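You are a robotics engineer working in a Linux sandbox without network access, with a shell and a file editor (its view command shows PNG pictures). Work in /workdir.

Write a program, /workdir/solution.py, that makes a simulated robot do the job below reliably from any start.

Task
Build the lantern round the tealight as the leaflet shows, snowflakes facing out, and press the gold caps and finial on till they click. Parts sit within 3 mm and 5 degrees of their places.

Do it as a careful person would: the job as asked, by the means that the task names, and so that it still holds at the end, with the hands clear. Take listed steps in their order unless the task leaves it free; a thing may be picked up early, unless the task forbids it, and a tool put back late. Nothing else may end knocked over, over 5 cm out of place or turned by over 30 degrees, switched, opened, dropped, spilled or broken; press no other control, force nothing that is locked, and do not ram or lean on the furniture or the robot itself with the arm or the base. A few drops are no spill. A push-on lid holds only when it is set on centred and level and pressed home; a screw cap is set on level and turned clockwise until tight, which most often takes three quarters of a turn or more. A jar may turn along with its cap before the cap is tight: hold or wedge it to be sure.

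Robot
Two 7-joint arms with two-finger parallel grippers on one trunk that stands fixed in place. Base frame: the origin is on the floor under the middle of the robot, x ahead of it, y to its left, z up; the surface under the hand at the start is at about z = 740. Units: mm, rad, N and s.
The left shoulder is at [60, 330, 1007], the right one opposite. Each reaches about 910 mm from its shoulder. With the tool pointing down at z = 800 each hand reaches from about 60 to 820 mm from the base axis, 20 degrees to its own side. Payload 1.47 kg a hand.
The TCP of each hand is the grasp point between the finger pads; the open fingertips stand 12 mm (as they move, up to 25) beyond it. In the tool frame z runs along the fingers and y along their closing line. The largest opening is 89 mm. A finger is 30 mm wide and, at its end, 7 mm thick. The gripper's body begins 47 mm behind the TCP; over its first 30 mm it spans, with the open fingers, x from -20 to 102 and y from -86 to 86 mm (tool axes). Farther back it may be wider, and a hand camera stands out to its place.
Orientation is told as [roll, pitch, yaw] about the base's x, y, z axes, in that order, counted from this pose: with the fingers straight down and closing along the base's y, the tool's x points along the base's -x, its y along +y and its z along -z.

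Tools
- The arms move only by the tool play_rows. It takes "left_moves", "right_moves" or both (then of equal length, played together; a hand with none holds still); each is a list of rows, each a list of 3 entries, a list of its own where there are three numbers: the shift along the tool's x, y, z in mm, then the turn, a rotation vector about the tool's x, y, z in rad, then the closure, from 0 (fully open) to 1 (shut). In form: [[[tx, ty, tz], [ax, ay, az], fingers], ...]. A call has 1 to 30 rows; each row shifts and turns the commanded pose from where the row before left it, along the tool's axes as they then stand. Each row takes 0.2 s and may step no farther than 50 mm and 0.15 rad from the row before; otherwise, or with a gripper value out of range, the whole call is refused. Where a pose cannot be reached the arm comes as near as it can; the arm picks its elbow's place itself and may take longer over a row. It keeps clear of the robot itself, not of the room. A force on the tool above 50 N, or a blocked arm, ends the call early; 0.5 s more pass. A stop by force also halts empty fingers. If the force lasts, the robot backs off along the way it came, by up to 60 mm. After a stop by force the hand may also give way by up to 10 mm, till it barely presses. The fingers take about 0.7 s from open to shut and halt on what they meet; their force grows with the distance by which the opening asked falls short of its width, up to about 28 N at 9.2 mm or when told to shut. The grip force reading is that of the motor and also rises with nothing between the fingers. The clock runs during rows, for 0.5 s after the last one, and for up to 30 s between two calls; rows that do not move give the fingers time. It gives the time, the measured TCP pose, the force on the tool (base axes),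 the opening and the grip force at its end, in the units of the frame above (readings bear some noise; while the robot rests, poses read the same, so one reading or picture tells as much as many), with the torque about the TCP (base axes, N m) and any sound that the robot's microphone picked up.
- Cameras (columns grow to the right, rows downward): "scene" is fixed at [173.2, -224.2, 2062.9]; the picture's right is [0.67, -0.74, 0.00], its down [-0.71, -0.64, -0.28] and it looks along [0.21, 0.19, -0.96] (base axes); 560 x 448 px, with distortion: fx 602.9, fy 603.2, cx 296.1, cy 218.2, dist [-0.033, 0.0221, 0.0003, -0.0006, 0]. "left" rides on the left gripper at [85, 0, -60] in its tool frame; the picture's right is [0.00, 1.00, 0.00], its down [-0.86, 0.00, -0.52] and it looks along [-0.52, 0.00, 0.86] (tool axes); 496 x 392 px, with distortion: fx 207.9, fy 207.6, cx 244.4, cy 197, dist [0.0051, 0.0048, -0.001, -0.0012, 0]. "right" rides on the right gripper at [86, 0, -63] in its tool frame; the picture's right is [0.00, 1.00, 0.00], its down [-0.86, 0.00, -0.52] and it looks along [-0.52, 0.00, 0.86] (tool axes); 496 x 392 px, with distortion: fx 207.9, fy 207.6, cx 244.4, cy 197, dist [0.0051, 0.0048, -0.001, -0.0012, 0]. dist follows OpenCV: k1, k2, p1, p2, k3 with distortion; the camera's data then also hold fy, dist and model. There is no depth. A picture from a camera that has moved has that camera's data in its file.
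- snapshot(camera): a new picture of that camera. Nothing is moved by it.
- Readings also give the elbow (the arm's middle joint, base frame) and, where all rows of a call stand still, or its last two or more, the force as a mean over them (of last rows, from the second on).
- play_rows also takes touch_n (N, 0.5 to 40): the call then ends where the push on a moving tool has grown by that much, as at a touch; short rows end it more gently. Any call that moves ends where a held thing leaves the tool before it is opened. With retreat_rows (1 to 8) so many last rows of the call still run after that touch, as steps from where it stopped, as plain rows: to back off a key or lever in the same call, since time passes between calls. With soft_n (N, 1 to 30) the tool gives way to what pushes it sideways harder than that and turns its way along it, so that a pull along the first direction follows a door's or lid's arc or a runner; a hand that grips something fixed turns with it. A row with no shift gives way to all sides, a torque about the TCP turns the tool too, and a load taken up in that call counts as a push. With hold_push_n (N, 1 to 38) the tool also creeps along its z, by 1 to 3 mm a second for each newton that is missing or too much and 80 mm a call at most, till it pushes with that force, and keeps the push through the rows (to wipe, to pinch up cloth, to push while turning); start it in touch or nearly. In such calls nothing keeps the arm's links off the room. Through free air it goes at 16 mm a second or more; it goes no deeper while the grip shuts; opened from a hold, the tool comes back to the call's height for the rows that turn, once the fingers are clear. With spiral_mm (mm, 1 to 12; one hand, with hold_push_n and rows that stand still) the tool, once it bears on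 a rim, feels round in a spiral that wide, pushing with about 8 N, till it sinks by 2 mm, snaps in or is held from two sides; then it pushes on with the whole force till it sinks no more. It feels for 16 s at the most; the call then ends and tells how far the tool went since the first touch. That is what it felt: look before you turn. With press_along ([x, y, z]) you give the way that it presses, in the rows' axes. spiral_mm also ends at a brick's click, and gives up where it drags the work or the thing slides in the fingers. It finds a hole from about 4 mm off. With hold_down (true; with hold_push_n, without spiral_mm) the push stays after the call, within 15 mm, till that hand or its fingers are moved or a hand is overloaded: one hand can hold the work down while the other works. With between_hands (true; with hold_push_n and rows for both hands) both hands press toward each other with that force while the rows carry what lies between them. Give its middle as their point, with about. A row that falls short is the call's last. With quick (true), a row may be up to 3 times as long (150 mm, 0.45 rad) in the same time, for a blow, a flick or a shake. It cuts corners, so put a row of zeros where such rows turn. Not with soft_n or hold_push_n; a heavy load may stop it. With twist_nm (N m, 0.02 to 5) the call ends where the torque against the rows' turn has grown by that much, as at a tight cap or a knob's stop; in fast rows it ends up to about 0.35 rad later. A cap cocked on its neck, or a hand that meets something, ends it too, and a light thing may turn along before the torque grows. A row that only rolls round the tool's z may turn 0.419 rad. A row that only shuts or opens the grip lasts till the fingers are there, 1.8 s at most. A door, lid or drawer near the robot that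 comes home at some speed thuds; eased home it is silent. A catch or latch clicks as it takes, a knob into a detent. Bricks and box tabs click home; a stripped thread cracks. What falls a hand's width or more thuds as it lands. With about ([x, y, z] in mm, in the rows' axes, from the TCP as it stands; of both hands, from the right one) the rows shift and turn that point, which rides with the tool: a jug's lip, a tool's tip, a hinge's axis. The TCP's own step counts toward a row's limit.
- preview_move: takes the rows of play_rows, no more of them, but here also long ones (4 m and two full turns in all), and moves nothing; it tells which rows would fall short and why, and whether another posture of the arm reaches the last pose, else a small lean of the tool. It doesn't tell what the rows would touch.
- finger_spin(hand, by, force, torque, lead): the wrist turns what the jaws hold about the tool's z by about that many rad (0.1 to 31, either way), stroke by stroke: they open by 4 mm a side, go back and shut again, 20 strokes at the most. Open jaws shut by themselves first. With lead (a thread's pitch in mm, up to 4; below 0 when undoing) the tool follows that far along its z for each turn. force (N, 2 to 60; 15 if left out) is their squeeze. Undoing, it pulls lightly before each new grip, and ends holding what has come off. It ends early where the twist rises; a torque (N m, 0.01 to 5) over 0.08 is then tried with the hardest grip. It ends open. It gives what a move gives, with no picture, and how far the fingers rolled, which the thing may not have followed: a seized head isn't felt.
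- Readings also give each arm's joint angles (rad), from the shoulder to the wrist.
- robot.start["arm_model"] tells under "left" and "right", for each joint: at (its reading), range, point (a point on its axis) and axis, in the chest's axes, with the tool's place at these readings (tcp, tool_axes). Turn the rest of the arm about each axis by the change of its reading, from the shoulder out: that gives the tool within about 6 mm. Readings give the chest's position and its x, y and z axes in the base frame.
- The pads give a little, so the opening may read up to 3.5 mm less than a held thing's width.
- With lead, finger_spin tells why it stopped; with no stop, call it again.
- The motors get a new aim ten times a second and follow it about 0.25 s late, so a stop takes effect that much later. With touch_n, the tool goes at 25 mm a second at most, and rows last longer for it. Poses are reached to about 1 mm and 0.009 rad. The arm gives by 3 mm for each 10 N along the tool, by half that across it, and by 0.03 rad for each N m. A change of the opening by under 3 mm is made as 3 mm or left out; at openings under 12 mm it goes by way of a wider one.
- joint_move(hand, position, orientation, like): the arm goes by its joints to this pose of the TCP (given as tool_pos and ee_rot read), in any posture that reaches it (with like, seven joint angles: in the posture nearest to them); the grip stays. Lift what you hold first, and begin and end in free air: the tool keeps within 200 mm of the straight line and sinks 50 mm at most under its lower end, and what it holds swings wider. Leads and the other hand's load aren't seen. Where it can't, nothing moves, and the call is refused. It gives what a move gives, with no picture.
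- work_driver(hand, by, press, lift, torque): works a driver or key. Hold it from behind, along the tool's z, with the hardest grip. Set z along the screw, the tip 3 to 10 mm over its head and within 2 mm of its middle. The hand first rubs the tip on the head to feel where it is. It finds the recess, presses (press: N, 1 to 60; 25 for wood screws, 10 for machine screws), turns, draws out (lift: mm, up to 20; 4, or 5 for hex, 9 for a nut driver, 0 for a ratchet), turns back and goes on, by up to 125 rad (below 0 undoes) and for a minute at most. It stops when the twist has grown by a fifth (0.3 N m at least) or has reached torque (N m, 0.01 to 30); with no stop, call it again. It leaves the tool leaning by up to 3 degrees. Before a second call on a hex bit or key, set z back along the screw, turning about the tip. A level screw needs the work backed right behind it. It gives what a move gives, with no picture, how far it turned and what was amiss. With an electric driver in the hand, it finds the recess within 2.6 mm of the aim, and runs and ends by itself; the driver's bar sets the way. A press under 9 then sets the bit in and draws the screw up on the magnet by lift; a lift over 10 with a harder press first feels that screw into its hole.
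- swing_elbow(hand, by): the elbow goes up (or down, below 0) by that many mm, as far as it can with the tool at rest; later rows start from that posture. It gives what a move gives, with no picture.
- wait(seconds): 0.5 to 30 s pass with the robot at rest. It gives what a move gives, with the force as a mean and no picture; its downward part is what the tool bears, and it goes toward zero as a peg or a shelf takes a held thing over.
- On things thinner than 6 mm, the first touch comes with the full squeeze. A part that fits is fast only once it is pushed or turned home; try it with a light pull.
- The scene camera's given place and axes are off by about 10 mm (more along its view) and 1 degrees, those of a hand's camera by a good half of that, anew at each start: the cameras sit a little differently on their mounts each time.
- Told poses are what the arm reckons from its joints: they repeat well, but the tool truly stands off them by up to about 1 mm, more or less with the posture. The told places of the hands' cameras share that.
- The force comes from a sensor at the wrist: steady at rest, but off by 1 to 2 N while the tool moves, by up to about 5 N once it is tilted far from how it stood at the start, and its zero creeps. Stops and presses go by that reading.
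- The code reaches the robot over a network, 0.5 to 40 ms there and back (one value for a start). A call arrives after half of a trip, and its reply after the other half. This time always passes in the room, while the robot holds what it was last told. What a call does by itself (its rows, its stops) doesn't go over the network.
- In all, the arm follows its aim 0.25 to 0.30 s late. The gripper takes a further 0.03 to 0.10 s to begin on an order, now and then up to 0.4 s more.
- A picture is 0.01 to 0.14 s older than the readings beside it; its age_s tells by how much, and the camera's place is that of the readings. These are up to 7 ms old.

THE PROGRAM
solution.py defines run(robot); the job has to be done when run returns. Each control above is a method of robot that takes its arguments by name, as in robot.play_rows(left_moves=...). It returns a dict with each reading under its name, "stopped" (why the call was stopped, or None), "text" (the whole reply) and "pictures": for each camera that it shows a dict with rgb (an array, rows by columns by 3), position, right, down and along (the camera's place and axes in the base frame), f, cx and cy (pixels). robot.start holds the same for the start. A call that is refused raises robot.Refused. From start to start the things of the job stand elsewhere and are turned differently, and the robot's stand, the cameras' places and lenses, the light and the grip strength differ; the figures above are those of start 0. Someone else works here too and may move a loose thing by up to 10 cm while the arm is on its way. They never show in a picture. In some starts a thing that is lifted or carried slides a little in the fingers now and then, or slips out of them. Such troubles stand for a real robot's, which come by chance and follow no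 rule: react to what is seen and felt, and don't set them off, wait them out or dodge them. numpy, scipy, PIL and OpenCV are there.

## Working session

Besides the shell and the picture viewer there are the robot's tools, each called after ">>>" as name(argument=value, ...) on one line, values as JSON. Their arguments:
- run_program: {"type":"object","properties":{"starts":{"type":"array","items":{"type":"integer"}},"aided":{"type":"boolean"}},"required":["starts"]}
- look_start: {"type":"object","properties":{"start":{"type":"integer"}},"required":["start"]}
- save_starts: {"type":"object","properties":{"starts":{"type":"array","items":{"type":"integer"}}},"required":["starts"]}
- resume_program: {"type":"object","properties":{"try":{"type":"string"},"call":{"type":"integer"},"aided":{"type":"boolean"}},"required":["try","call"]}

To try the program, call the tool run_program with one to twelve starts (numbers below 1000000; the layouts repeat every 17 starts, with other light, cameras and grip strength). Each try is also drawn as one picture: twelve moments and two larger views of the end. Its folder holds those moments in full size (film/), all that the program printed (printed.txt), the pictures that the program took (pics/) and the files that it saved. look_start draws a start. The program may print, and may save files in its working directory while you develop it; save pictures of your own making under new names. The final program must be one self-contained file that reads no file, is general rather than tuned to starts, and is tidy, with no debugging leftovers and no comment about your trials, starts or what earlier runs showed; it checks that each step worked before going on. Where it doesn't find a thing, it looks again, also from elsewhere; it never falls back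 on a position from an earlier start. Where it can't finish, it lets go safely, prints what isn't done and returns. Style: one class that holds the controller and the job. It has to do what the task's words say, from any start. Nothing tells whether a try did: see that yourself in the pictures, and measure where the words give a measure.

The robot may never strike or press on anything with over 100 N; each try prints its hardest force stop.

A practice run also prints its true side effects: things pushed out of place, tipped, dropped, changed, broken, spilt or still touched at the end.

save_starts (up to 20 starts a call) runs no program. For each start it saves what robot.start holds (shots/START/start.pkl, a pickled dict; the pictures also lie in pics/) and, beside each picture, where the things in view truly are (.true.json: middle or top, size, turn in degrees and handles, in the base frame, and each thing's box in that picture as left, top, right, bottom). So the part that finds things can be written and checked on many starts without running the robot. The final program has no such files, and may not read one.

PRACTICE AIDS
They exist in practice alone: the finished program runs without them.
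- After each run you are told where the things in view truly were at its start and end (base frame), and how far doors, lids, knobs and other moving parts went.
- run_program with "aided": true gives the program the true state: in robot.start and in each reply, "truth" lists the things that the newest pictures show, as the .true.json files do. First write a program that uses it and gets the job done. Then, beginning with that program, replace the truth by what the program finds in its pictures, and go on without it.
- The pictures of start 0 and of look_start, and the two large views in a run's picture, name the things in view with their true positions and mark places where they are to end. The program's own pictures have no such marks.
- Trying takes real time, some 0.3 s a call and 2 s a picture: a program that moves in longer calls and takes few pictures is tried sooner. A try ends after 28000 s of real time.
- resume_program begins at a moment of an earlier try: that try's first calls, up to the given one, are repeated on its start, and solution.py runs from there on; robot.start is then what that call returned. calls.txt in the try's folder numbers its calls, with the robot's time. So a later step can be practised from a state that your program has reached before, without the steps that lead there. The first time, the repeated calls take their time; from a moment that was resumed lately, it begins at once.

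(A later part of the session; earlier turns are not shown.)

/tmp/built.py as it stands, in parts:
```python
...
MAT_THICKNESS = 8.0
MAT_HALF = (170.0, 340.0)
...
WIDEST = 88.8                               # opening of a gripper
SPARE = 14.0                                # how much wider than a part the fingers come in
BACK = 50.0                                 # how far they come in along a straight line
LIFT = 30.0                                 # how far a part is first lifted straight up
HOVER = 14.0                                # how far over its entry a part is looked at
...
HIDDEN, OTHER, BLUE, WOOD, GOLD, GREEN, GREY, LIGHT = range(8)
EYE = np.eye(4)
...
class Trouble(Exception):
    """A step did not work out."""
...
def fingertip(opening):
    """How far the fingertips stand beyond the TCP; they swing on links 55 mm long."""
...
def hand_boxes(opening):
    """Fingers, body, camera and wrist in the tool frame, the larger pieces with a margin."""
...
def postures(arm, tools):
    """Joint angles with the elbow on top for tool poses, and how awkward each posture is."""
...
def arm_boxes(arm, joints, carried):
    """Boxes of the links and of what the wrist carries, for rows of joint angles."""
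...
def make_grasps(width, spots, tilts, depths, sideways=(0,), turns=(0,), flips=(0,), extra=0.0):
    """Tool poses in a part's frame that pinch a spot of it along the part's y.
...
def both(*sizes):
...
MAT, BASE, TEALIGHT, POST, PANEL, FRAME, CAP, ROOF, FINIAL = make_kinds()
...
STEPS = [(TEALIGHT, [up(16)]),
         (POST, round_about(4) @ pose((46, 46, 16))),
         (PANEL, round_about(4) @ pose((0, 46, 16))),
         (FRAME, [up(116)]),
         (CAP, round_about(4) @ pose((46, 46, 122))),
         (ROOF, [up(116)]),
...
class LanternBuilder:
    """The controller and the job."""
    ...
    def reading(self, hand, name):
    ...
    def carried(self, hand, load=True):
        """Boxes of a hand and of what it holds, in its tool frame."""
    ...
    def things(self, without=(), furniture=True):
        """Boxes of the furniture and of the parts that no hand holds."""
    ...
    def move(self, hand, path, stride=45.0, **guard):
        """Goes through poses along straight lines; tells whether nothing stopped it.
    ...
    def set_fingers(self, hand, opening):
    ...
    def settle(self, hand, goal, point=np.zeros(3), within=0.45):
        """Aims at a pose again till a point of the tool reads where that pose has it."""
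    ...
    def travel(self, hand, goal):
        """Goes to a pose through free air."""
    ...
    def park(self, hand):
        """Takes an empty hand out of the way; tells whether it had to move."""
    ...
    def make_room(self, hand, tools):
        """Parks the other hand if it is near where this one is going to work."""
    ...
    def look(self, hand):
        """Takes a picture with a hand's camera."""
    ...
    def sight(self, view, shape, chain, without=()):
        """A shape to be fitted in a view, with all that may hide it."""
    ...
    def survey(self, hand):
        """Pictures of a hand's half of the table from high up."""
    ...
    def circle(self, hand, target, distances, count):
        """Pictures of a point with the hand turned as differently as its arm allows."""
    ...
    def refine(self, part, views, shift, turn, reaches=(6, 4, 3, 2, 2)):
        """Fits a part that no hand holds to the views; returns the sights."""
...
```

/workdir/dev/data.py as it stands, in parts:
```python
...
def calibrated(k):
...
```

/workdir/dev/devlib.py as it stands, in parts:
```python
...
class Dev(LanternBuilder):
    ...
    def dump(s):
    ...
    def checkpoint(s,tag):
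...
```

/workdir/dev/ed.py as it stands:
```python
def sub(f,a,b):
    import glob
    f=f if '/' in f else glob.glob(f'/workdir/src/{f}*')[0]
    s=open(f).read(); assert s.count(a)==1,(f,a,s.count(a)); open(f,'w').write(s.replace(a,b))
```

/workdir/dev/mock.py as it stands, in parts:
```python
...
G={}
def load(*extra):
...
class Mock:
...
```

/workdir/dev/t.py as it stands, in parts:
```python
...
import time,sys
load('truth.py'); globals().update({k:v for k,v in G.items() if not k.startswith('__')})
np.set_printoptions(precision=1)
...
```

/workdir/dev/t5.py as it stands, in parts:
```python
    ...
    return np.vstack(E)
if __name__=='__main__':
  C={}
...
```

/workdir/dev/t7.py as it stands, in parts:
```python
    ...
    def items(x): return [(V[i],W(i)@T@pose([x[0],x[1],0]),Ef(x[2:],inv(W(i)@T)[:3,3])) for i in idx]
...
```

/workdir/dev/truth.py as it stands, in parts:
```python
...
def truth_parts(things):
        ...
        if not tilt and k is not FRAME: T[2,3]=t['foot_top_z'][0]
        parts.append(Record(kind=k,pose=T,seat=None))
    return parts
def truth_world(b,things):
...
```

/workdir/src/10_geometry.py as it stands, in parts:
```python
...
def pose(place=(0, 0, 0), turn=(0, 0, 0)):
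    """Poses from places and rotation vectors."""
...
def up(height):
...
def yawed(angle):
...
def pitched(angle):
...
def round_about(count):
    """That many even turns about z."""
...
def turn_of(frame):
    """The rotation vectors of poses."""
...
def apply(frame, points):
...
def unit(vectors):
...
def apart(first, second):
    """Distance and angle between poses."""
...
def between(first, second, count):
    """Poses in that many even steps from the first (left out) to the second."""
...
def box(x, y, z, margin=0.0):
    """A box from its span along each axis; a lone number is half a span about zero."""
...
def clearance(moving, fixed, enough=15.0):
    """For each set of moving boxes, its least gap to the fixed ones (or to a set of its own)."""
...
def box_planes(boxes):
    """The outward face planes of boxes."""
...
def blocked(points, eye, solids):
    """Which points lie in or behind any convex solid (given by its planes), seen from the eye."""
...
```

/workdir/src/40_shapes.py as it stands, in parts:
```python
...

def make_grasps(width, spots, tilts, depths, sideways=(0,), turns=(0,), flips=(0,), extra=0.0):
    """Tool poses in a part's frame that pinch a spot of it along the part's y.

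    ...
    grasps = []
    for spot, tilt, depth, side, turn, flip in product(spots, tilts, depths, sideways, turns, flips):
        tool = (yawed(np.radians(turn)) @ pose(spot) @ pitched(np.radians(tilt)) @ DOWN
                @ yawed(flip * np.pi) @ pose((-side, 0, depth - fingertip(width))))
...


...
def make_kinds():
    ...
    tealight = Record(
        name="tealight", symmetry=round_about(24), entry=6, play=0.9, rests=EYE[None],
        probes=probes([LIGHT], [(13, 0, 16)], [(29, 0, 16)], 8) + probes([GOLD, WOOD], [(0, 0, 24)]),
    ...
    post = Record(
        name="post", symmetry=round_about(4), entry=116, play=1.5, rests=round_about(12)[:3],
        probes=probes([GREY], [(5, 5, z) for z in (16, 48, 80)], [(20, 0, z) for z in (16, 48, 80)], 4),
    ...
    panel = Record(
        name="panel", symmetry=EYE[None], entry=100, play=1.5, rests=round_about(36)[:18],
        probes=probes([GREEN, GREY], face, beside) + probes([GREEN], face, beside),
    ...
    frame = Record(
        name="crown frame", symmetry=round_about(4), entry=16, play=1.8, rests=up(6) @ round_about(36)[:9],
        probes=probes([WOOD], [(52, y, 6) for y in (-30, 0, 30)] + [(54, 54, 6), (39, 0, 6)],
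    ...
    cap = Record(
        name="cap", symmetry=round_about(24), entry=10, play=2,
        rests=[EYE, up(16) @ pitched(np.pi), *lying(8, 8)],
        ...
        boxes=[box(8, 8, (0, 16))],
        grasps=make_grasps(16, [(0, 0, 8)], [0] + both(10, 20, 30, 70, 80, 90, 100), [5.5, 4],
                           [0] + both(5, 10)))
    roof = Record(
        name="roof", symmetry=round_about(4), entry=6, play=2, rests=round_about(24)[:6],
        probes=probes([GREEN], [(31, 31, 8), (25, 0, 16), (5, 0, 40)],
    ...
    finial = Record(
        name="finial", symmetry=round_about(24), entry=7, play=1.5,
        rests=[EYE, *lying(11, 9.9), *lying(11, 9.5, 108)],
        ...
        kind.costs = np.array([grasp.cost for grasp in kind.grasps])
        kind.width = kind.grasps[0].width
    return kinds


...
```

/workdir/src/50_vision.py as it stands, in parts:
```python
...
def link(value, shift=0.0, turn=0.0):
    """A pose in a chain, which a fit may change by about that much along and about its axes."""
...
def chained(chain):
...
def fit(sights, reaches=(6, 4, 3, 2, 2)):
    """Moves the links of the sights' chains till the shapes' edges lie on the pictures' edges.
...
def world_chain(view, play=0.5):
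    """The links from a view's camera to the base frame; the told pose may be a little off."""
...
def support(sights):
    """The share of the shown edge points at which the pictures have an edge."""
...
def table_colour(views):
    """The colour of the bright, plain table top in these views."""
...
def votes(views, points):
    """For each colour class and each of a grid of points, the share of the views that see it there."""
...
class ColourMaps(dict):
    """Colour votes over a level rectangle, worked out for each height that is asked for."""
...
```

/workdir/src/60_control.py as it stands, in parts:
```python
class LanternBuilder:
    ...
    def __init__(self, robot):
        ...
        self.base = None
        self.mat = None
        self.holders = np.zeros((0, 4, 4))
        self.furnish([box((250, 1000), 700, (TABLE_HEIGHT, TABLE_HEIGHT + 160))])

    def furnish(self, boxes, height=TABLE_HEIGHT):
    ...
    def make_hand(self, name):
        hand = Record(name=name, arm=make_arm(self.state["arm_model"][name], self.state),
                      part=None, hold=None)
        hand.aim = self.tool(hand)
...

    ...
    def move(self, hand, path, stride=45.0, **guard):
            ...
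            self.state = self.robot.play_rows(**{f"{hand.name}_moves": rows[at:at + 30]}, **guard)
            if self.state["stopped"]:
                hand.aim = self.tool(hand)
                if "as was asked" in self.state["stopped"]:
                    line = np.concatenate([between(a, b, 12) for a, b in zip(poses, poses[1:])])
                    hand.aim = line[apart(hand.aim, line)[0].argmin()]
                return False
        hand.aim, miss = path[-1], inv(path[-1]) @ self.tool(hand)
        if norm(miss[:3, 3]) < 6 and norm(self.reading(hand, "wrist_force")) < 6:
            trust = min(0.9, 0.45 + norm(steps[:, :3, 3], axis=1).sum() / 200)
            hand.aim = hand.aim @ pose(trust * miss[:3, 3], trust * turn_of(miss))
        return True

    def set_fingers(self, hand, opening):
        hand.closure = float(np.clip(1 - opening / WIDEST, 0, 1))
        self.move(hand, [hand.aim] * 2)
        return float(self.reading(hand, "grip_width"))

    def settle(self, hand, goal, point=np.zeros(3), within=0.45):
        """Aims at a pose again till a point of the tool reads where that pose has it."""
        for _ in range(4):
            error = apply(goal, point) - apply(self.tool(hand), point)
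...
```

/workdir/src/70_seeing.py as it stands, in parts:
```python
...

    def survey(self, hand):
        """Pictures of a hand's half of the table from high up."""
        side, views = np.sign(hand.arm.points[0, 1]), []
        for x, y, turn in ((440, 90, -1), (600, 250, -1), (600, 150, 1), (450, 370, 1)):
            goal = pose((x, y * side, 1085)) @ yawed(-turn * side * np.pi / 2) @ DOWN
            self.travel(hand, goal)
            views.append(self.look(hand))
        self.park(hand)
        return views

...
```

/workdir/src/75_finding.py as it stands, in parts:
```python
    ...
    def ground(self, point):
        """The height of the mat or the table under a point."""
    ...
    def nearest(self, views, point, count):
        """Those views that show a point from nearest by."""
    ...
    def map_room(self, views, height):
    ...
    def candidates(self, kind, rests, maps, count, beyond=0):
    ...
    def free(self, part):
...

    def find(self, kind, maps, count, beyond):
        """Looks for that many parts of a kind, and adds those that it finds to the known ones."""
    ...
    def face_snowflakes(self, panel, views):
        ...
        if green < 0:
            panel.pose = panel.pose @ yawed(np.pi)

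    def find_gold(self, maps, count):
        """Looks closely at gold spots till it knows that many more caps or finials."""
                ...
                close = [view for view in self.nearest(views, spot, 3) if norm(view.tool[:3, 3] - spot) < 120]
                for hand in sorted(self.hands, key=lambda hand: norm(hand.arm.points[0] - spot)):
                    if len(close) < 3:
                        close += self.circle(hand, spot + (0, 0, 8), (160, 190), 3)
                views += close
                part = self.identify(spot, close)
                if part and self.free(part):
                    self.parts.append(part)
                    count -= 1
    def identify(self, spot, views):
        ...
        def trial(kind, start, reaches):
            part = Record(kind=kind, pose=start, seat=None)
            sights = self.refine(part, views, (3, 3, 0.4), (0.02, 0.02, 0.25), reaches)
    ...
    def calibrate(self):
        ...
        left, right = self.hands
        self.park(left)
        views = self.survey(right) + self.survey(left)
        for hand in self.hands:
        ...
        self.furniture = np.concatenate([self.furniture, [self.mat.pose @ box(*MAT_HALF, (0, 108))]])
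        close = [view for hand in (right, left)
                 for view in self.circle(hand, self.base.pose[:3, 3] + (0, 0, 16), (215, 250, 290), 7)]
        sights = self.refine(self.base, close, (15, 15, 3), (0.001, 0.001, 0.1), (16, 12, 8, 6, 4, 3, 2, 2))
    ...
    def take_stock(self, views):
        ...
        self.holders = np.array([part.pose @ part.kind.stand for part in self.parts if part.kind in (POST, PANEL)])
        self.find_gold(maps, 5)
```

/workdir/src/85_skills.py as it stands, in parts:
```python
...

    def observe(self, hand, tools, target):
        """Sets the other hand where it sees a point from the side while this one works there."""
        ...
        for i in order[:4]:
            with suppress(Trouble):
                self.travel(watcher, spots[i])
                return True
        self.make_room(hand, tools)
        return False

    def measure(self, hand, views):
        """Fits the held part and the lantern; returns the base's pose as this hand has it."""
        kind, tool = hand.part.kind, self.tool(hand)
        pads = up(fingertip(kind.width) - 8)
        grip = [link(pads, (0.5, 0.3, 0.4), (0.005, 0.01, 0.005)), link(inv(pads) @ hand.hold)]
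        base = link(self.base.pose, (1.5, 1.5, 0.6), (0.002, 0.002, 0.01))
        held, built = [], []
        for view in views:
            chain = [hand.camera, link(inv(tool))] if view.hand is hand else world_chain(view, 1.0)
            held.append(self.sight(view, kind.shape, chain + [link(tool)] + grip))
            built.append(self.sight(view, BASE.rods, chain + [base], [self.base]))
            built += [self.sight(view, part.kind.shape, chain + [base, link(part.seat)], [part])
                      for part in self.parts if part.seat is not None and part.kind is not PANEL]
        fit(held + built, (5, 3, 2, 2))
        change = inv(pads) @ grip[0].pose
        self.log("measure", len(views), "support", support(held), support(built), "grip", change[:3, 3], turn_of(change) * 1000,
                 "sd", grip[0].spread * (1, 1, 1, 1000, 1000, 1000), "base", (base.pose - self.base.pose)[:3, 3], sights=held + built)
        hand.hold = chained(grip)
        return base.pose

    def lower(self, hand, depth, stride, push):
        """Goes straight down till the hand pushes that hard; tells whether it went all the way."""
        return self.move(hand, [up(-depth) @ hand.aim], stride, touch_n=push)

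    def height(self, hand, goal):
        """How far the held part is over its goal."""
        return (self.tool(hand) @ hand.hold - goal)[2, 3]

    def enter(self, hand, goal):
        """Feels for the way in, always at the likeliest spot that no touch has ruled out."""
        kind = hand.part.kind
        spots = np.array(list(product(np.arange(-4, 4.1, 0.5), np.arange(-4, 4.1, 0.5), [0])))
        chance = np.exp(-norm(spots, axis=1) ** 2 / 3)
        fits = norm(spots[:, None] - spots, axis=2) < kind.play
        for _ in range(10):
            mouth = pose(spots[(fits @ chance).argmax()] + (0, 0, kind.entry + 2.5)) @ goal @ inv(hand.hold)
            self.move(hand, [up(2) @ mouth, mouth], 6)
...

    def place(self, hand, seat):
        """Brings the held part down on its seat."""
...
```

```bash
cd /workdir/dev; python - <<'E'
from ed import sub
s=open('/workdir/src/75_finding.py').read()
a=s.index('    def find(self'); b=s.index('    def find_gold(')
s=s[:a]+'''    def best_fit(self, kind, starts, views):
        """A part fitted to the views from each of these poses: the best one, and its support."""
        parts = [Record(kind=kind, pose=start, seat=None, tried=[]) for start in starts]
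        shares = [support(self.refine(part, views, (4, 4, 0.4), (0.002, 0.002, 0.1), (4, 3, 2, 2, 2)))
                  for part in parts]
        return parts[np.argmax(shares)], max(shares)

    def look_closer(self, point, distances, count=3):
        """Pictures from round a point, by whichever hand gets there."""
        views = []
        for hand in sorted(self.hands, key=lambda hand: norm(hand.arm.points[0] - point)):
            if len(views) < count:
                views += self.circle(hand, point, distances, count)
        return views

    def find(self, kind, maps, count, beyond):
        """Looks for that many parts of a kind, and adds those that it finds to the known ones."""
        found = []
        for starts, score in self.candidates(kind, kind.rests, maps, 2 * count + 1, beyond):
            views = self.nearest(maps.views, apply(starts[0], kind.middle), 10)
            if views and self.free(Record(kind=kind, pose=starts[0])):
                part, share = self.best_fit(kind, starts, views)
                found.append(Record(part=part, share=share, score=score + share, starts=starts))
        for guess in sorted(found, key=lambda guess: -guess.score):
            part, share = guess.part, guess.share
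            if not count or guess.score < 0.8 or not self.free(part):
                continue
            self.parts.append(part)
            if share < 0.6:
                views = self.look_closer(apply(part.pose, kind.middle), (210, 250))
                self.parts.pop()
                part, share = self.best_fit(kind, [part.pose, *guess.starts], views)
                self.parts += [part] * int(share > 0.55)
            self.log("found", kind.name, part.pose[:3, 3], float(guess.score), guess.share, share)
            count -= int(share > 0.55)

    def greenness(self, panel, views):
        """How much greener a panel looks from its y side than from the other."""
        points, total = apply(panel.pose, PANEL.face), 0
        others = box_planes(self.things([panel], furniture=False))
        for view in views:
            eye = inv(chained(world_chain(view)))[:3, 3]
            shares = votes([view], points[None])[:, 0] @ ~blocked(points, eye, others) / len(points)
            facing = unit(eye - points.mean(0)) @ panel.pose[:3, 1]
            total += (shares[GREEN] - shares[GREY] - shares[LIGHT]) * np.sign(facing) * (abs(facing) > 0.15)
        return total

    def face_snowflakes(self, panel, views):
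        """Turns a panel's pose so that its y points to the green side with the snowflakes."""
        green = self.greenness(panel, views)
        if abs(green) < 0.6:
            green += self.greenness(panel, self.look_closer(apply(panel.pose, PANEL.middle), (210, 250), 4))
        self.log("green", float(green))
        if green < 0:
            panel.pose = panel.pose @ up(50) @ pitched(np.pi) @ pose(turn=(np.pi, 0, 0)) @ up(-50)

'''+s[b:]
s=s.replace("panel.pose @ up(50) @ pitched(np.pi) @ pose(turn=(np.pi, 0, 0)) @ up(-50)","panel.pose @ yawed(np.pi)")
open('/workdir/src/75_finding.py','w').write(s)
sub('75','''                for hand in sorted(self.hands, key=lambda hand: norm(hand.arm.points[0] - spot)):
                    if len(close) < 3:
                        close += self.circle(hand, spot + (0, 0, 8), (160, 190), 3)
                views += close
''','''                if len(close) < 3:
                    self.parts.append(Record(kind=FINIAL, pose=pose(spot)))
                    close = self.look_closer(spot + (0, 0, 8), (160, 190))
                    self.parts.pop()
                    views += close
''')
sub('75','part = Record(kind=kind, pose=start, seat=None)','part = Record(kind=kind, pose=start, seat=None, tried=[])')
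sub('75','''        self.find_gold(maps, 5)
''','''        for panel in self.loose(PANEL):
            self.face_snowflakes(panel, views)
        self.find_gold(maps, 5)

    def loose(self, kind):
        return [part for part in self.parts if part.kind is kind and part.seat is None]

    def missing(self, kind):
        """How many parts of a kind are not known to be anywhere."""
        return len(dict((step.name, seats) for step, seats in STEPS)[kind.name]) - sum(
            part.kind is kind for part in self.parts)

    def lose(self, part):
        """Forgets where a part is, but for where to start looking."""
        for hand in self.hands:
            if hand.part is part:
                part.pose, hand.part = self.tool(hand) @ hand.hold, None
        self.parts = [other for other in self.parts if other is not part]
        self.last_seen = apply(part.pose, part.kind.middle)

    def search(self, kind):
        """Looks for missing parts of a kind: round where one was last, then all over the table."""
        for attempt in range(self.last_seen is None, 3):
            if attempt == 0:
                views = self.look_closer(np.r_[self.last_seen[:2], self.ground(self.last_seen)], (270, 320), 4)
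            else:
                views = [view for hand in self.hands for view in self.survey(hand, 40 * (attempt - 1))]
            maps = ColourMaps(views, self.mat.pose[:2, 3], np.add(MAT_HALF, 130))
            if kind in (CAP, FINIAL):
                self.find_gold(maps, self.missing(CAP) + self.missing(FINIAL))
            else:
                known = len(self.parts)
                self.find(kind, maps, self.missing(kind), 130)
                for panel in self.parts[known:] * (kind is PANEL):
                    self.face_snowflakes(panel, views)
            if self.missing(kind) <= 0:
                break
        self.last_seen = None
''')
sub('70','''    def survey(self, hand):
        """Pictures of a hand's half of the table from high up."""
        side, views = np.sign(hand.arm.points[0, 1]), []
''','''    def survey(self, hand, shift=0):
        """Pictures of a hand's half of the table from high up."""
        side, views = np.sign(hand.arm.points[0, 1]), []
        self.park(self.other(hand))
''')
sub('70','''pose((x, y * side, 1085))''','''pose((x - shift, (y + shift) * side, 1085))''')
sub('70','''            self.travel(hand, goal)
            views.append(self.look(hand))
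        self.park(hand)
''','''            with suppress(Trouble):
                self.travel(hand, goal)
                views.append(self.look(hand))
''')
sub('75','''        self.park(left)
        views = self.survey(right)''','''        views = self.survey(right)''')
sub('75','for hand in (right, left)\n','for hand in (left, right)\n')
sub('60','''        self.mat = None
''','''        self.mat = None
        self.last_seen = None
        self.clicks = 0
''')
sub('60','''            if self.state["stopped"]:
                hand.aim = self.tool(hand)
                if "as was asked" in self.state["stopped"]:
                    line = np.concatenate([between(a, b, 12) for a, b in zip(poses, poses[1:])])
                    hand.aim = line[apart(hand.aim, line)[0].argmin()]
                return False
''','''            self.clicks += "snap" in str(self.state.get("heard"))
            if self.state["stopped"]:
                hand.aim = self.tool(hand)
                if "as was asked" in self.state["stopped"]:
                    line = np.concatenate([between(a, b, 12) for a, b in zip(poses, poses[1:])])
                    hand.aim = line[apart(hand.aim, line)[0].argmin()]
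                self.check_grip(hand)
                return False
''')
sub('60','''trust * turn_of(miss))
        return True
''','''trust * turn_of(miss))
        self.check_grip(hand)
        return True

    def check_grip(self, hand):
        """Raises Trouble if a part has left the fingers."""
        part = hand.part
        if part and self.reading(hand, "grip_width") < max(0.5 * hand.width, 0.7):
            self.lose(part)
            raise Trouble(f"the {part.kind.name} slipped out of the fingers")
''')
sub('60','part=None, hold=None)','part=None, hold=None, width=None)')
sub('40','''        kind.width = kind.grasps[0].width
''','''        kind.widths = np.array([grasp.width for grasp in kind.grasps])
''')
sub('40','''[0] + both(10, 20, 30, 70, 80, 90, 100), [5.5, 4],
                           [0] + both(5, 10)))''','''[0] + both(15, 30, 45, 60, 75, 90, 105, 120, 150) + [180],
                           [5.5, 4], [0] + both(5, 10))
        + make_grasps(16, [(0, 0, 0)], [0], [5.5, 3, 1.5], [0] + both(6, 11), flips=(0, 1), extra=2,
                      frame=up(8) @ pose(turn=(np.pi / 2, 0, 0))))''')
sub('40','''sideways=(0,), turns=(0,), flips=(0,), extra=0.0):''','''sideways=(0,), flips=(0,), extra=0.0, frame=EYE):''')
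sub('40','''    for spot, tilt, depth, side, turn, flip in product(spots, tilts, depths, sideways, turns, flips):
        tool = (yawed(np.radians(turn)) @ pose(spot)''','''    for spot, tilt, depth, side, flip in product(spots, tilts, depths, sideways, flips):
        tool = (frame @ pose(spot)''')
sub('40','''pinch a spot of it along the part's y.''','''pinch a spot along y (the part's, or that of a frame in it).''')
E
cat > ../src/80_planning.py <<'E'

    # ------------------------------------------------------------ choosing grasps

    def rate(self, hand, part, tools, placed, width, rise):
        """Costs of tool poses on a placed part, for coming along the fingers and for carrying it upright."""
        fixed, cost = self.things([part]), np.zeros(len(tools))
        closed, opened = hand_boxes(width + 3), hand_boxes(min(width + SPARE, WIDEST))
        near = clearance(tools[:, None] @ opened, fixed, 8)
        live = np.flatnonzero(near > 1.1)
        for boxes, lift, back in ([(closed, lift, 0) for lift in np.arange(0, rise + 1, 15)]
                                  + [(opened, 0, back) for back in np.linspace(0, BACK, 5)[1:]]):
            moved = (up(lift) @ tools[live] @ up(-back))[:, None] @ boxes
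            near[live] = np.minimum(near[live], clearance(moved, fixed, 8))
            own = clearance(moved, (up(lift) @ placed[live])[:, None] @ part.kind.boxes, 2)
            live = live[(near[live] > 1.1) & (own > 0.5)]
        for lift, back in ((0, 0), (rise, 0), (0, BACK)):
            joints, strain = postures(hand.arm, up(lift) @ tools[live] @ up(-back))
            cost[live] += strain / 2 + abs(joints - self.reading(hand, "joint angles")).sum(1) / 40
            live = live[np.isfinite(strain)]
        result = np.full(len(tools), np.inf)
        result[live] = cost[live] + (8 - near[live]) / 5
        return result

    def rate_grasps(self, hand, part, places, rise):
        """Costs of each of a part's grasps at each of these poses of it."""
        kind = part.kind
        cost = np.zeros((len(kind.tools), len(places)))
        for width in np.unique(kind.widths):
            tools = places @ kind.tools[kind.widths == width, None]
            placed = np.broadcast_to(places, tools.shape).reshape(-1, 4, 4)
            cost[kind.widths == width] = self.rate(
                hand, part, tools.reshape(-1, 4, 4), placed, width, rise).reshape(-1, len(places))
        return cost

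    def best_goal(self, hand, goals, rise):
        """Which of these poses the held part is best brought to; None if to none of them."""
        cost = self.rate(hand, hand.part, goals @ inv(hand.hold), goals, hand.width, rise)
        return cost.argmin() if np.isfinite(cost).any() else None

    def free_spots(self, part):
        """Free places on the mat that both arms reach well, the best first."""
        spots = apply(self.mat.pose, np.array(list(product(
            np.arange(-130, 131, 20), np.arange(-300, 301, 20), [MAT_THICKNESS]))))
        room = clearance((pose(spots) @ box(1, 1, (1, 60)))[:, None], self.things([part], furniture=False), 90)
        cost, chosen = norm(spots[:, :2] - (430, 0), axis=1) / 5 - room, []
        for _ in range(3):
            chosen.append(spots[cost.argmin()])
            cost[norm(spots - chosen[-1], axis=1) < 70] = np.inf
        return pose(chosen)

    def fit_together(self, kind, hold, width):
        """Which grasps leave room for a hand that has the part in this hold."""
        other = np.concatenate([inv(hold) @ up(-back) @ hand_boxes(min(width + SPARE, WIDEST)) for back in (0, 25)])
        return np.all([clearance((kind.tools @ up(-back))[:, None] @ hand_boxes(kind.widths[0] + SPARE), other, 5) > 3
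                       for back in (0, 25)], 0) & (kind.widths == kind.widths[0])

    def onward(self, part, seat, detours):
        """For each hand and grasp, the cost of getting a part from there to its seat."""
        kind = part.kind
        goals = self.base.pose @ seat @ kind.symmetry
        cost = np.array([self.rate_grasps(hand, part, goals, kind.entry + HOVER).min(1) for hand in self.hands])
        if detours and kind is PANEL:
            if self.pairs is None:
                self.pairs = np.array([self.fit_together(kind, inv(tool), width)
                                       for tool, width in zip(kind.tools, kind.widths)])
            for _ in range(2):
                passed = np.where(self.pairs, (cost + kind.costs)[::-1, None], np.inf).min(2)
                cost = np.minimum(cost, 6 + passed)
        elif detours:
            upright = self.free_spots(part)[0] @ round_about(24)[::3] @ kind.rests[0]
            staged = np.array([self.rate_grasps(hand, part, upright, LIFT).min(1) for hand in self.hands])
            cost = np.minimum(cost, np.minimum(8 + staged, 22))
        return cost + kind.costs

    def choose(self, parts, seat):
        """The best hand, part and grasp for a seat."""
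        kind, options = parts[0].kind, []
        for hand, part in product(self.hands, parts):
            places = part.pose @ kind.symmetry
            if kind is PANEL:
                places = part.pose @ yawed([0, 0.04, -0.04])
            cost = self.rate_grasps(hand, part, places, LIFT) + (kind is PANEL) * 3 * (np.arange(len(places)) > 0)
            for tool in part.tried:
                distance, angle = apart(tool, places @ kind.tools[:, None])
                cost += 6 * np.exp(-distance / 10 - angle / 0.5)
            options.append((hand, part, places, cost))
        for detours in (False, True):
            onward, choices = self.onward(parts[0], seat, detours), []
            for hand, part, places, cost in options:
                cost = cost + onward[int(hand is self.hands[1]), :, None]
                grasp, place = np.unravel_index(cost.argmin(), cost.shape)
                choices.append(Record(cost=cost[grasp, place], hand=hand, part=part, pose=places[place],
                                      hold=inv(kind.tools[grasp]), width=kind.widths[grasp]))
            choice = min(choices, key=lambda choice: choice.cost)
            if choice.cost < (np.inf if detours else 14):
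                self.log("choice", kind.name, choice.hand.name, choice.cost, choice.pose[:3, 3], "z", (choice.pose @ inv(choice.hold))[:3, 2], "detour" * detours)
                return choice
        raise Trouble(f"no {kind.name} can be taken hold of")

    def meeting(self, giver, hold):
        """A pose of the held part in mid air at which the other hand can take it in that hold."""
        taker = self.other(giver)
        fingers = [inv(giver.hold)[:3, 2], inv(hold)[:3, 2]][::1 if giver is self.hands[0] else -1]
        above, left = -unit(fingers[0] + fingers[1]), unit(fingers[1] - fingers[0])
        level = pose(turn=Rotation.from_matrix([np.cross(left, above), left, above]).as_rotvec())
        places = np.array([pose((x, y, z)) @ yawed(yaw) @ pitched(pitch) @ pose(turn=(roll, 0, 0))
                           for x, y, z, yaw, pitch, roll in product(
                               (380, 480), (-80, 80), (960, 1040), (-1, -0.5, 0, 0.5, 1), (-1, -0.5, 0), (-0.4, 0, 0.4))])
        places = places @ level @ pose(-giver.part.kind.middle)
        cost, bodies = 0, []
        for hand, held in ((giver, giver.hold), (taker, hold)):
            cost += postures(hand.arm, places @ inv(held) @ up(-BACK))[1]
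            joints, strain = postures(hand.arm, places @ inv(held))
            bodies.append(arm_boxes(hand.arm, joints, self.carried(hand)))
            cost += strain + abs(joints - self.reading(hand, "joint angles")).sum(1) / 10
            cost += np.where(clearance(bodies[-1], self.things(), 30) > 25, 0, np.inf)
        for first, second in (bodies, bodies[::-1]):
            cost += np.where(clearance(first[:, -2:], second, 40) > 35, 0, np.inf)
        return places[cost.argmin()] if np.isfinite(cost).any() else None
E
python - <<'E'
s=open('/workdir/src/85_skills.py').read()
obs=s[s.index('    def observe('):s.index('    def measure(')]
ent=s[s.index('    def lower('):s.index('    def place(')]
new='''
    # ------------------------------------------------------------ taking and setting down

    def sight_part(self, hand, part, shift, turn):
        """Corrects a part's pose by a picture from the hand that goes for it."""
        before, views = part.pose, [self.look(hand)]
        sights = self.refine(part, views, shift, turn, (5, 3, 2, 2))
        distance, angle = apart(before @ pose(part.kind.middle), part.pose @ pose(part.kind.middle))
        self.log("sight", part.kind.name, hand.name, support(sights), distance, angle, sights=sights)
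        return support(sights) > 0.4 and distance < 5

    def grasp(self, hand, part, hold, width, shift=(2, 2, 0.4), turn=(0.003, 0.003, 0.04)):
        """Brings the fingers round a part and shuts them; tells whether it was still there to be had."""
        self.set_fingers(hand, width + SPARE)
        self.travel(hand, part.pose @ inv(hold) @ up(-BACK))
        if not self.sight_part(hand, part, shift, turn):
            return False
        tool = part.pose @ inv(hold)
        part.tried.append(tool)
        if (self.move(hand, [tool @ up(8 - BACK), tool], 5, touch_n=5)
                and self.sight_part(hand, part, np.multiply(shift, 0.4), np.multiply(turn, 0.4))):
            self.settle(hand, part.pose @ inv(hold), within=0.7)
            found = self.set_fingers(hand, 0)
            self.log("width", found)
            if max(width - 2.5, 0.7) < found < width + 1.5:
                hand.part, hand.hold, hand.width, part.tried = part, hold, width, []
                return True
        self.back_off(hand, width)
        return False

    def back_off(self, hand, width):
        """Opens the fingers and draws them back."""
        self.set_fingers(hand, width + SPARE)
        self.move(hand, [hand.aim @ up(-8), hand.aim @ up(-BACK)], 15)

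    def release(self, hand):
        hand.part.pose, hand.part = self.tool(hand) @ hand.hold, None
        self.back_off(hand, hand.width)

    def pick(self, choice):
        """Takes a part where it rests and lifts it."""
        hand, part, hold = choice.hand, choice.part, choice.hold
        if part.kind is PANEL:
            hold = hold @ inv(choice.pose) @ part.pose
        else:
            part.pose = choice.pose
        self.make_room(hand, [part.pose @ inv(hold) @ up(-back) for back in (0, BACK)])
        if not self.grasp(hand, part, hold, choice.width):
            self.lose(part)
            raise Trouble(f"the {part.kind.name} was not where it had been seen")
        hand.hold = choice.hold
        self.move(hand, [up(LIFT) @ hand.aim], 8)

    def set_down(self, hand):
        """Sets the held part on a free spot of the mat: upright, or else on its side."""
        part, kind = hand.part, hand.part.kind
        upright, sides = round_about(24) @ kind.rests[0], [rest for rest in kind.rests if abs(rest[2, 2]) < 0.1]
        for rests in (upright, np.reshape(sides, (-1, 1, 4, 4)) @ kind.symmetry):
            goals = (self.free_spots(part)[:, None] @ rests.reshape(-1, 4, 4)).reshape(-1, 4, 4)
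            best = self.best_goal(hand, goals, LIFT) if len(goals) else None
            if best is not None:
                break
        else:
            raise Trouble(f"the {kind.name} cannot be set down as it is held")
        tool = goals[best] @ inv(hand.hold)
        self.make_room(hand, [tool, tool @ up(-BACK)])
        self.travel(hand, up(LIFT) @ tool)
        self.measure(hand, [self.look(hand)])
        self.move(hand, [up(8) @ goals[best] @ inv(hand.hold)], 10)
        self.lower(hand, 12, 1, 3)
        self.log("set down", goals[best][:3, 3], goals[best][:3, 2], self.height(hand, goals[best]))
        self.release(hand)

    def hand_over(self, giver, seat):
        """Passes the held part to the other hand, in a grasp that brings it nearer to its seat."""
        taker, part, kind = self.other(giver), giver.part, giver.part.kind
        cost = self.onward(part, seat, True)[int(taker is self.hands[1])]
        cost[~self.fit_together(kind, giver.hold, giver.width)] = np.inf
        for grasp in cost.argsort()[:min(12, np.isfinite(cost).sum())]:
            place = self.meeting(giver, inv(kind.tools[grasp]))
            if place is not None:
                break
        else:
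            raise Trouble(f"the {kind.name} cannot be passed on")
        self.log("hand over", giver.name, cost[grasp], place[:3, 3], place[:3, 2])
        self.make_room(giver, [place @ inv(giver.hold)])
        self.travel(giver, place @ inv(giver.hold))
        self.measure(giver, [self.look(giver)])
        part.pose = self.tool(giver) @ giver.hold
        if not self.grasp(taker, part, inv(kind.tools[grasp]), kind.widths[grasp], 1.5, 0.015):
            raise Trouble(f"the {taker.name} hand missed the {kind.name}")
        self.release(giver)

    # ------------------------------------------------------------ building

'''+obs+'''    def measure(self, hand, views):
        """Fits the lantern and the held part to the views; returns the base's pose as this hand has it."""
        kind, tool = hand.part.kind, self.tool(hand)
        chains = [[hand.camera, link(inv(tool))] if view.hand is hand else world_chain(view, 1.0) for view in views]
        base, built = link(self.base.pose, (1.5, 1.5, 0.6), (0.002, 0.002, 0.01)), []
        for view, chain in zip(views, chains):
            built.append(self.sight(view, BASE.rods, chain + [base], [self.base]))
            built += [self.sight(view, part.kind.shape, chain + [base, link(part.seat)], [part])
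                      for part in self.parts if part.seat is not None and part.kind is not PANEL]
        fit(built, (5, 3, 2, 2))
        pads = up(fingertip(hand.width) - 8)

        def trial(slip, freedom):
            grip = [link(pads @ slip, np.multiply(freedom, (0.5, 0, 0.4)) + (0, 0.3, 0), (0.005, 0.01 * freedom, 0.005)),
                    link(inv(pads) @ hand.hold)]
            sights = [self.sight(view, kind.shape, [link(chained(chain) @ tool)] + grip)
                      for view, chain in zip(views, chains)]
            fit(sights, (5, 3, 2, 2))
            return Record(share=support(sights), hold=chained(grip), sights=sights)

        best = trial(EYE, 1)
        first = best.share
        if best.share < kind.seen or len(views) > 1:
            slips = [pose((x, 0, z), (0, turn, 0)) for x, z, turn in product((0, 5, -5), (0, 5), (0, 0.1, -0.1, 0.25, -0.25))]
            slipped = max((trial(slip, 5) for slip in slips), key=lambda each: each.share)
            best = slipped if slipped.share > best.share + 0.05 else best
        change = inv(pads) @ best.hold @ inv(hand.hold) @ pads
        self.log("measure", len(views), "support", first, best.share, support(built), "grip", change[:3, 3], turn_of(change) * 1000,
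                 "base", (base.pose - self.base.pose)[:3, 3], sights=best.sights + built)
        moved = norm(apply(best.hold, kind.shape.points) - apply(hand.hold, kind.shape.points), axis=1).max()
        hand.hold = best.hold
        return Record(base=base.pose, sure=moved < 2.5 and best.share > kind.seen - 0.1)

'''+ent+'''    def seat_home(self, hand, goal):
        """Slides a part that has found its way in down to its seat; tells whether it got there."""
        for push in (4, 8, 14):
            if self.height(hand, goal) > 12:
                self.lower(hand, self.height(hand, goal) - 5, 5, push + 3)
            if self.height(hand, goal) < 12:
                self.lower(hand, max(self.height(hand, goal), 0) + 3, 1, push)
            self.log("seated", self.height(hand, goal), self.reading(hand, "wrist_force"), (self.tool(hand) @ hand.hold - goal)[:2, 3])
            if self.height(hand, goal) < 2.8:
                return True
            self.measure(hand, [self.look(hand)])
            self.move(hand, [up(self.height(hand, goal) + 2) @ goal @ inv(hand.hold)])
        return False

    def press(self, hand, goal, clicks):
        """Presses the held part down, harder step by step, till there are more clicks than these."""
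        for push in (8, 15, 22, 29, 34, 38, 38):
            if self.clicks > clicks:
                break
            self.move(hand, [hand.aim] * 5, hold_push_n=push, press_along=(-hand.aim[2, :3]).tolist())
            hand.aim = self.tool(hand)
            self.log("press", push, self.height(hand, goal), self.reading(hand, "wrist_force"), self.state.get("heard"))
        return self.clicks > clicks

    def place(self, hand, seat):
        """Brings the held part down on its seat and lets go of it."""
        part, kind, clicks = hand.part, hand.part.kind, self.clicks
        for watched in (False, True):
            home = self.base.pose @ seat @ inv(hand.hold)
            hover = up(kind.entry + HOVER) @ home
            tools = [hover, home, home @ up(-BACK)]
            self.make_room(hand, tools)
            self.travel(hand, hover)
            views = [self.look(hand)]
            if watched and self.observe(hand, tools, (up(kind.entry + HOVER + 2) @ self.base.pose @ seat)[:3, 3]):
                views.append(self.look(self.other(hand)))
            seen = self.measure(hand, views)
            goal = seen.base @ seat
            self.follow(seen.base)
            if (seen.sure or watched) and self.best_goal(hand, goal[None], kind.entry) is not None:
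                if self.enter(hand, goal, 10 if watched else 4):
                    break
        else:
            raise Trouble(f"the {kind.name} does not find its way in")
        if not (self.press(hand, goal, clicks) if kind in (CAP, FINIAL) else self.seat_home(hand, goal)):
            self.move(hand, [up(kind.entry + HOVER - self.height(hand, goal)) @ hand.aim], 8)
            raise Trouble(f"the {kind.name} does not go home")
        self.release(hand)
        part.seat, part.pose = seat, self.base.pose @ seat

    def follow(self, base):
        """Moves the lantern, as it is known, level to where its base was seen."""
        shift = (base - self.base.pose)[:3, 3] * (1, 1, 0)
        moved = pose(shift) @ self.base.pose @ yawed(turn_of(inv(self.base.pose) @ base)[2])
        for part in self.parts:
            if part.seat is not None:
                part.pose = moved @ part.seat

    def install(self, kind, seat):
        """Gets a part of this kind onto a seat, going on from whatever each step has left."""
        trouble = None
        for _ in range(16):
            hand = next((hand for hand in self.hands if hand.part), None)
            try:
                if not hand:
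                    if self.missing(kind) > 0:
                        self.search(kind)
                    if not self.loose(kind):
                        break
                    self.pick(self.choose(self.loose(kind), seat))
                    continue
                seats = seat @ kind.symmetry
                best = self.best_goal(hand, self.base.pose @ seats, kind.entry + HOVER)
                if best is not None:
                    return self.place(hand, seats[best])
                if kind is PANEL:
                    self.hand_over(hand, seat)
                else:
                    self.set_down(hand)
            except Trouble as error:
                trouble = error
                self.log("TROUBLE", error)
        raise trouble or Trouble(f"no {kind.name} is to be found")

    def build(self):
        for kind, seats in STEPS:
            for seat in sorted(seats, key=lambda seat: -(self.base.pose @ seat)[0, 3]):
                if not any(part.kind is kind and part.seat is not None and norm((part.seat - seat)[:3, 3]) < 5
                           for part in self.parts):
                    self.install(kind, seat)
                    self.checkpoint(kind.name)

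    def run(self):
        try:
            if not self.base:
                self.take_stock(self.calibrate())
                self.checkpoint("stock")
            self.build()
        except Trouble as trouble:
            print(f"Not finished: {trouble}.")
        for hand in self.hands:
            self.park(hand)
'''
new=new.replace('def enter(self, hand, goal):','def enter(self, hand, goal, tries):').replace('for _ in range(10):\n            mouth','for _ in range(tries):\n            mouth')
open('/workdir/src/85_skills.py','w').write(new)
from ed import sub
sub('60','        self.clicks = 0\n','        self.clicks = 0\n        self.pairs = None\n')
for p,v in (('play=0.9,',0.5),('entry=116, play=1.5,',0.65),('entry=100, play=1.5,',0.6),('play=1.8,',0.65),('entry=10, play=2,',0.6),('entry=6, play=2,',0.55),('entry=7, play=1.5,',0.5)):
    sub('40',p,p+f' seen={v},')
sub('/workdir/dev/truth.py','pose=T,seat=None)','pose=T,seat=None,tried=[])')
E
cat > full.py <<'E'
def run(robot):
    b=Dev(robot)
    try: b.run()
    except Exception: b.log(traceback.format_exc()); raise
    b.log('END',f"t{b.state['time']:.0f} real{_time.time()-b.t0:.0f}")
E
cat > plan.py <<'E'
# kinematic dry run of the whole job on true layouts
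from data import *
import time,sys
load('truth.py'); globals().update({k:v for k,v in G.items() if not k.startswith('__')})
np.set_printoptions(precision=1)
def world(k):
    b0,views,d=calibrated(k)
    try: fur,mat=pickle.load(open(f'/tmp/fur{k}.pkl','rb'))
    except Exception:
        for h in b0.hands: h.white=table_colour([v for v in views[:8] if v.hand is h])
        b0.map_room(views,740); b0.refine(b0.mat,views,(4,4,0.2),(0.0005,0.0005,0.02),(4,3,2,2))
        fur,mat=np.concatenate([b0.furniture,b0.mat.pose@MAT.boxes]),b0.mat.pose; pickle.dump((fur,mat),open(f'/tmp/fur{k}.pkl','wb'))
    r=Mock(k); b=LanternBuilder(r); truth_world(b,d['truth']); b.furniture=fur; b.mat=Record(kind=MAT,pose=mat)
    b.holders=np.array([p.pose@p.kind.stand for p in b.parts if p.kind in(POST,PANEL)])
    for p in b.parts:
        if p.kind is FINIAL: p.pose=p.pose@up(0)
    b.look=lambda h:None; b.sight_part=lambda *a:True
    b.measure=lambda h,v:Record(base=b.base.pose,sure=True)
    g=b.grasp
    def grasp(h,p,hold,w,*a):
        r.minw[h.name]=w; return g(h,p,hold,w,*a)
    b.grasp=grasp
    def press(h,goal,c): return True
    b.press=press; b.checkpoint=lambda t:0
    r.st['stopped']=None
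    return b,r
if __name__=='__main__':
  for k in map(int,sys.argv[1:]):
    b,r=world(k); t0=time.time(); L=[]
    def log(*a,**kw):
        if a[0]=='choice': L.append(f"{a[1][:3]}{a[2][0].upper()}{a[3]:.0f}"+'*'*bool(a[-1]))
        elif a[0] in('set down','hand over'): L.append(a[0].replace(' ',''))
        elif a[0]=='TROUBLE' and (not L or L[-1]!=f'[{a[1]}]'): L.append(f'[{a[1]}]')
    b.log=log
    try: b.build()
    except Trouble as t: L.append('FAILED')
    print(k,' '.join(L),f"t{r.st['time']:.0f} cpu{time.time()-t0:.0f}",flush=True)
E
(python plan.py 0 1 2 3 4 5 6 7 8 > /tmp/p1.txt 2>&1 &) ; timeout 560 python plan.py 9 10 11 12 13 14 15 16; cat /tmp/p1.txt
```

```text
9 teaR3 posR1 posR1 posR0 posR0 panR20* handover handover panL2 [no panel can be taken hold of] FAILED t217 cpu30
10 teaL2 posL1 posL1 posL0 posL0 panL1 panL1 panL1 panL0 croR1 capL4 capL4 capL2 capR2 rooR1 [no finial can be taken hold of] FAILED t355 cpu121
11 teaR3 posR2 posR1 posR1 posR0 [no panel can be taken hold of] FAILED t130 cpu33
12 teaL2 posL0 posR1 posR0 posL1 panL1 panL0 panL1 panL1 croR1 capL3 capR3 capR3 capR3 rooR0 finL8 t391 cpu38
13 teaR2 posR1 posR0 posR0 posR0 panR1 panL2 panL2 panL1 croR1 capR4 capR3 capR3 capR3 rooR0 finR8 t373 cpu38
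14 teaL11* setdown teaL2 posL0 posL0 posR1 posR0 panR1 panR0 panL1 panL0 croR1 capL3 capL2 capL3 capL4 rooR1 finL27* setdown [no finial can be taken hold of] FAILED t407 cpu115
15 teaL2 posR1 posR0 posR0 posR0 panR0 panR0 panL1 panL0 croR1 capR3 capR4 capL3 capL27* setdown capL26* setdown capL26* setdown capL26* setdown capL26* setdown capL26* setdown capL26* setdown capL26* setdown FAILED t446 cpu84
16 teaL2 posL1 posL1 posL0 posL0 panL1 panL1 panL1 panL0 croR1 capL4 capL4 capR3 capR4 rooR1 finR8 t383 cpu38
0 teaL2 posL0 posL1 posL0 posL0 panL0 panL0 panL0 panL0 croR1 capR4 capR4 capR27* setdown capL27* setdown capL26* setdown capL26* setdown capL26* setdown capL26* setdown capL26* setdown capL26* setdown FAILED t424 cpu88
1 teaR2 posR1 posR1 posR0 posR0 panR20* handover handover panR3 [no panel can be taken hold of] FAILED t213 cpu29
2 teaL2 posL1 posR1 posR0 posR0 panR0 panR0 panL1 panL0 croR1 capR3 capR4 capR4 capR26* setdown capR26* setdown capR26* setdown capR26* setdown capR26* setdown capR26* setdown capR26* setdown capR26* setdown FAILED t432 cpu81
3 teaL2 posL0 posR1 posR0 posR0 panR0 panR0 panL1 panL0 croR1 capR3 capR3 capL4 [no clear way for the left arm] capL4 [no clear way for the left arm] capL4 [no clear way for the left arm] capL4 [no clear way for the left arm] capL4 [no clear way for the left arm] capL4 [no clear way for the left arm] capL4 [no clear way for the left arm] capL4 [no clear way for the left arm] capL4 [no clear way for the left arm] capL4 [no clear way for the left arm] capL4 [no clear way for the left arm] capL4 [no clear way for the left arm] capL4 [no clear way for the left arm] capL4 [no clear way for the left arm] capL4 [no clear way for the left arm] capL4 [no clear way for the left arm] FAILED t317 cpu119
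4 teaR2 posR0 posR0 posR0 posR0 panR0 panR1 panL2 panL1 croR1 capR2 capR3 capR3 capR5 rooR0 [no finial can be taken hold of] FAILED t355 cpu119
5 teaL1 posL0 posR1 posR0 posR0 panR0 panL1 panL0 panL0 croR1 capL3 [no clear way for the left arm] FAILED t277 cpu25/tmp/built.py:846: UserWarning: Gimbal lock detected. Setting third angle to zero since it is not possible to uniquely determine all angles.
  if not self.move(hand, path + [goal]):
/tmp/built.py:1450: UserWarning: Gimbal lock detected. Setting third angle to zero since it is not possible to uniquely determine all angles.
  self.move(hand, [up(2) @ mouth, mouth], 6)
/tmp/built.py:1436: UserWarning: Gimbal lock detected. Setting third angle to zero since it is not possible to uniquely determine all angles.
  return self.move(hand, [up(-depth) @ hand.aim], stride, touch_n=push)
/tmp/built.py:757: UserWarning: Gimbal lock detected. Setting third angle to zero since it is not possible to uniquely determine all angles.
  self.move(hand, [hand.aim] * 2)
/tmp/built.py:1318: UserWarning: Gimbal lock detected. Setting third angle to zero since it is not possible to uniquely determine all angles.
  self.move(hand, [hand.aim @ up(-8), hand.aim @ up(-BACK)], 15)
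```

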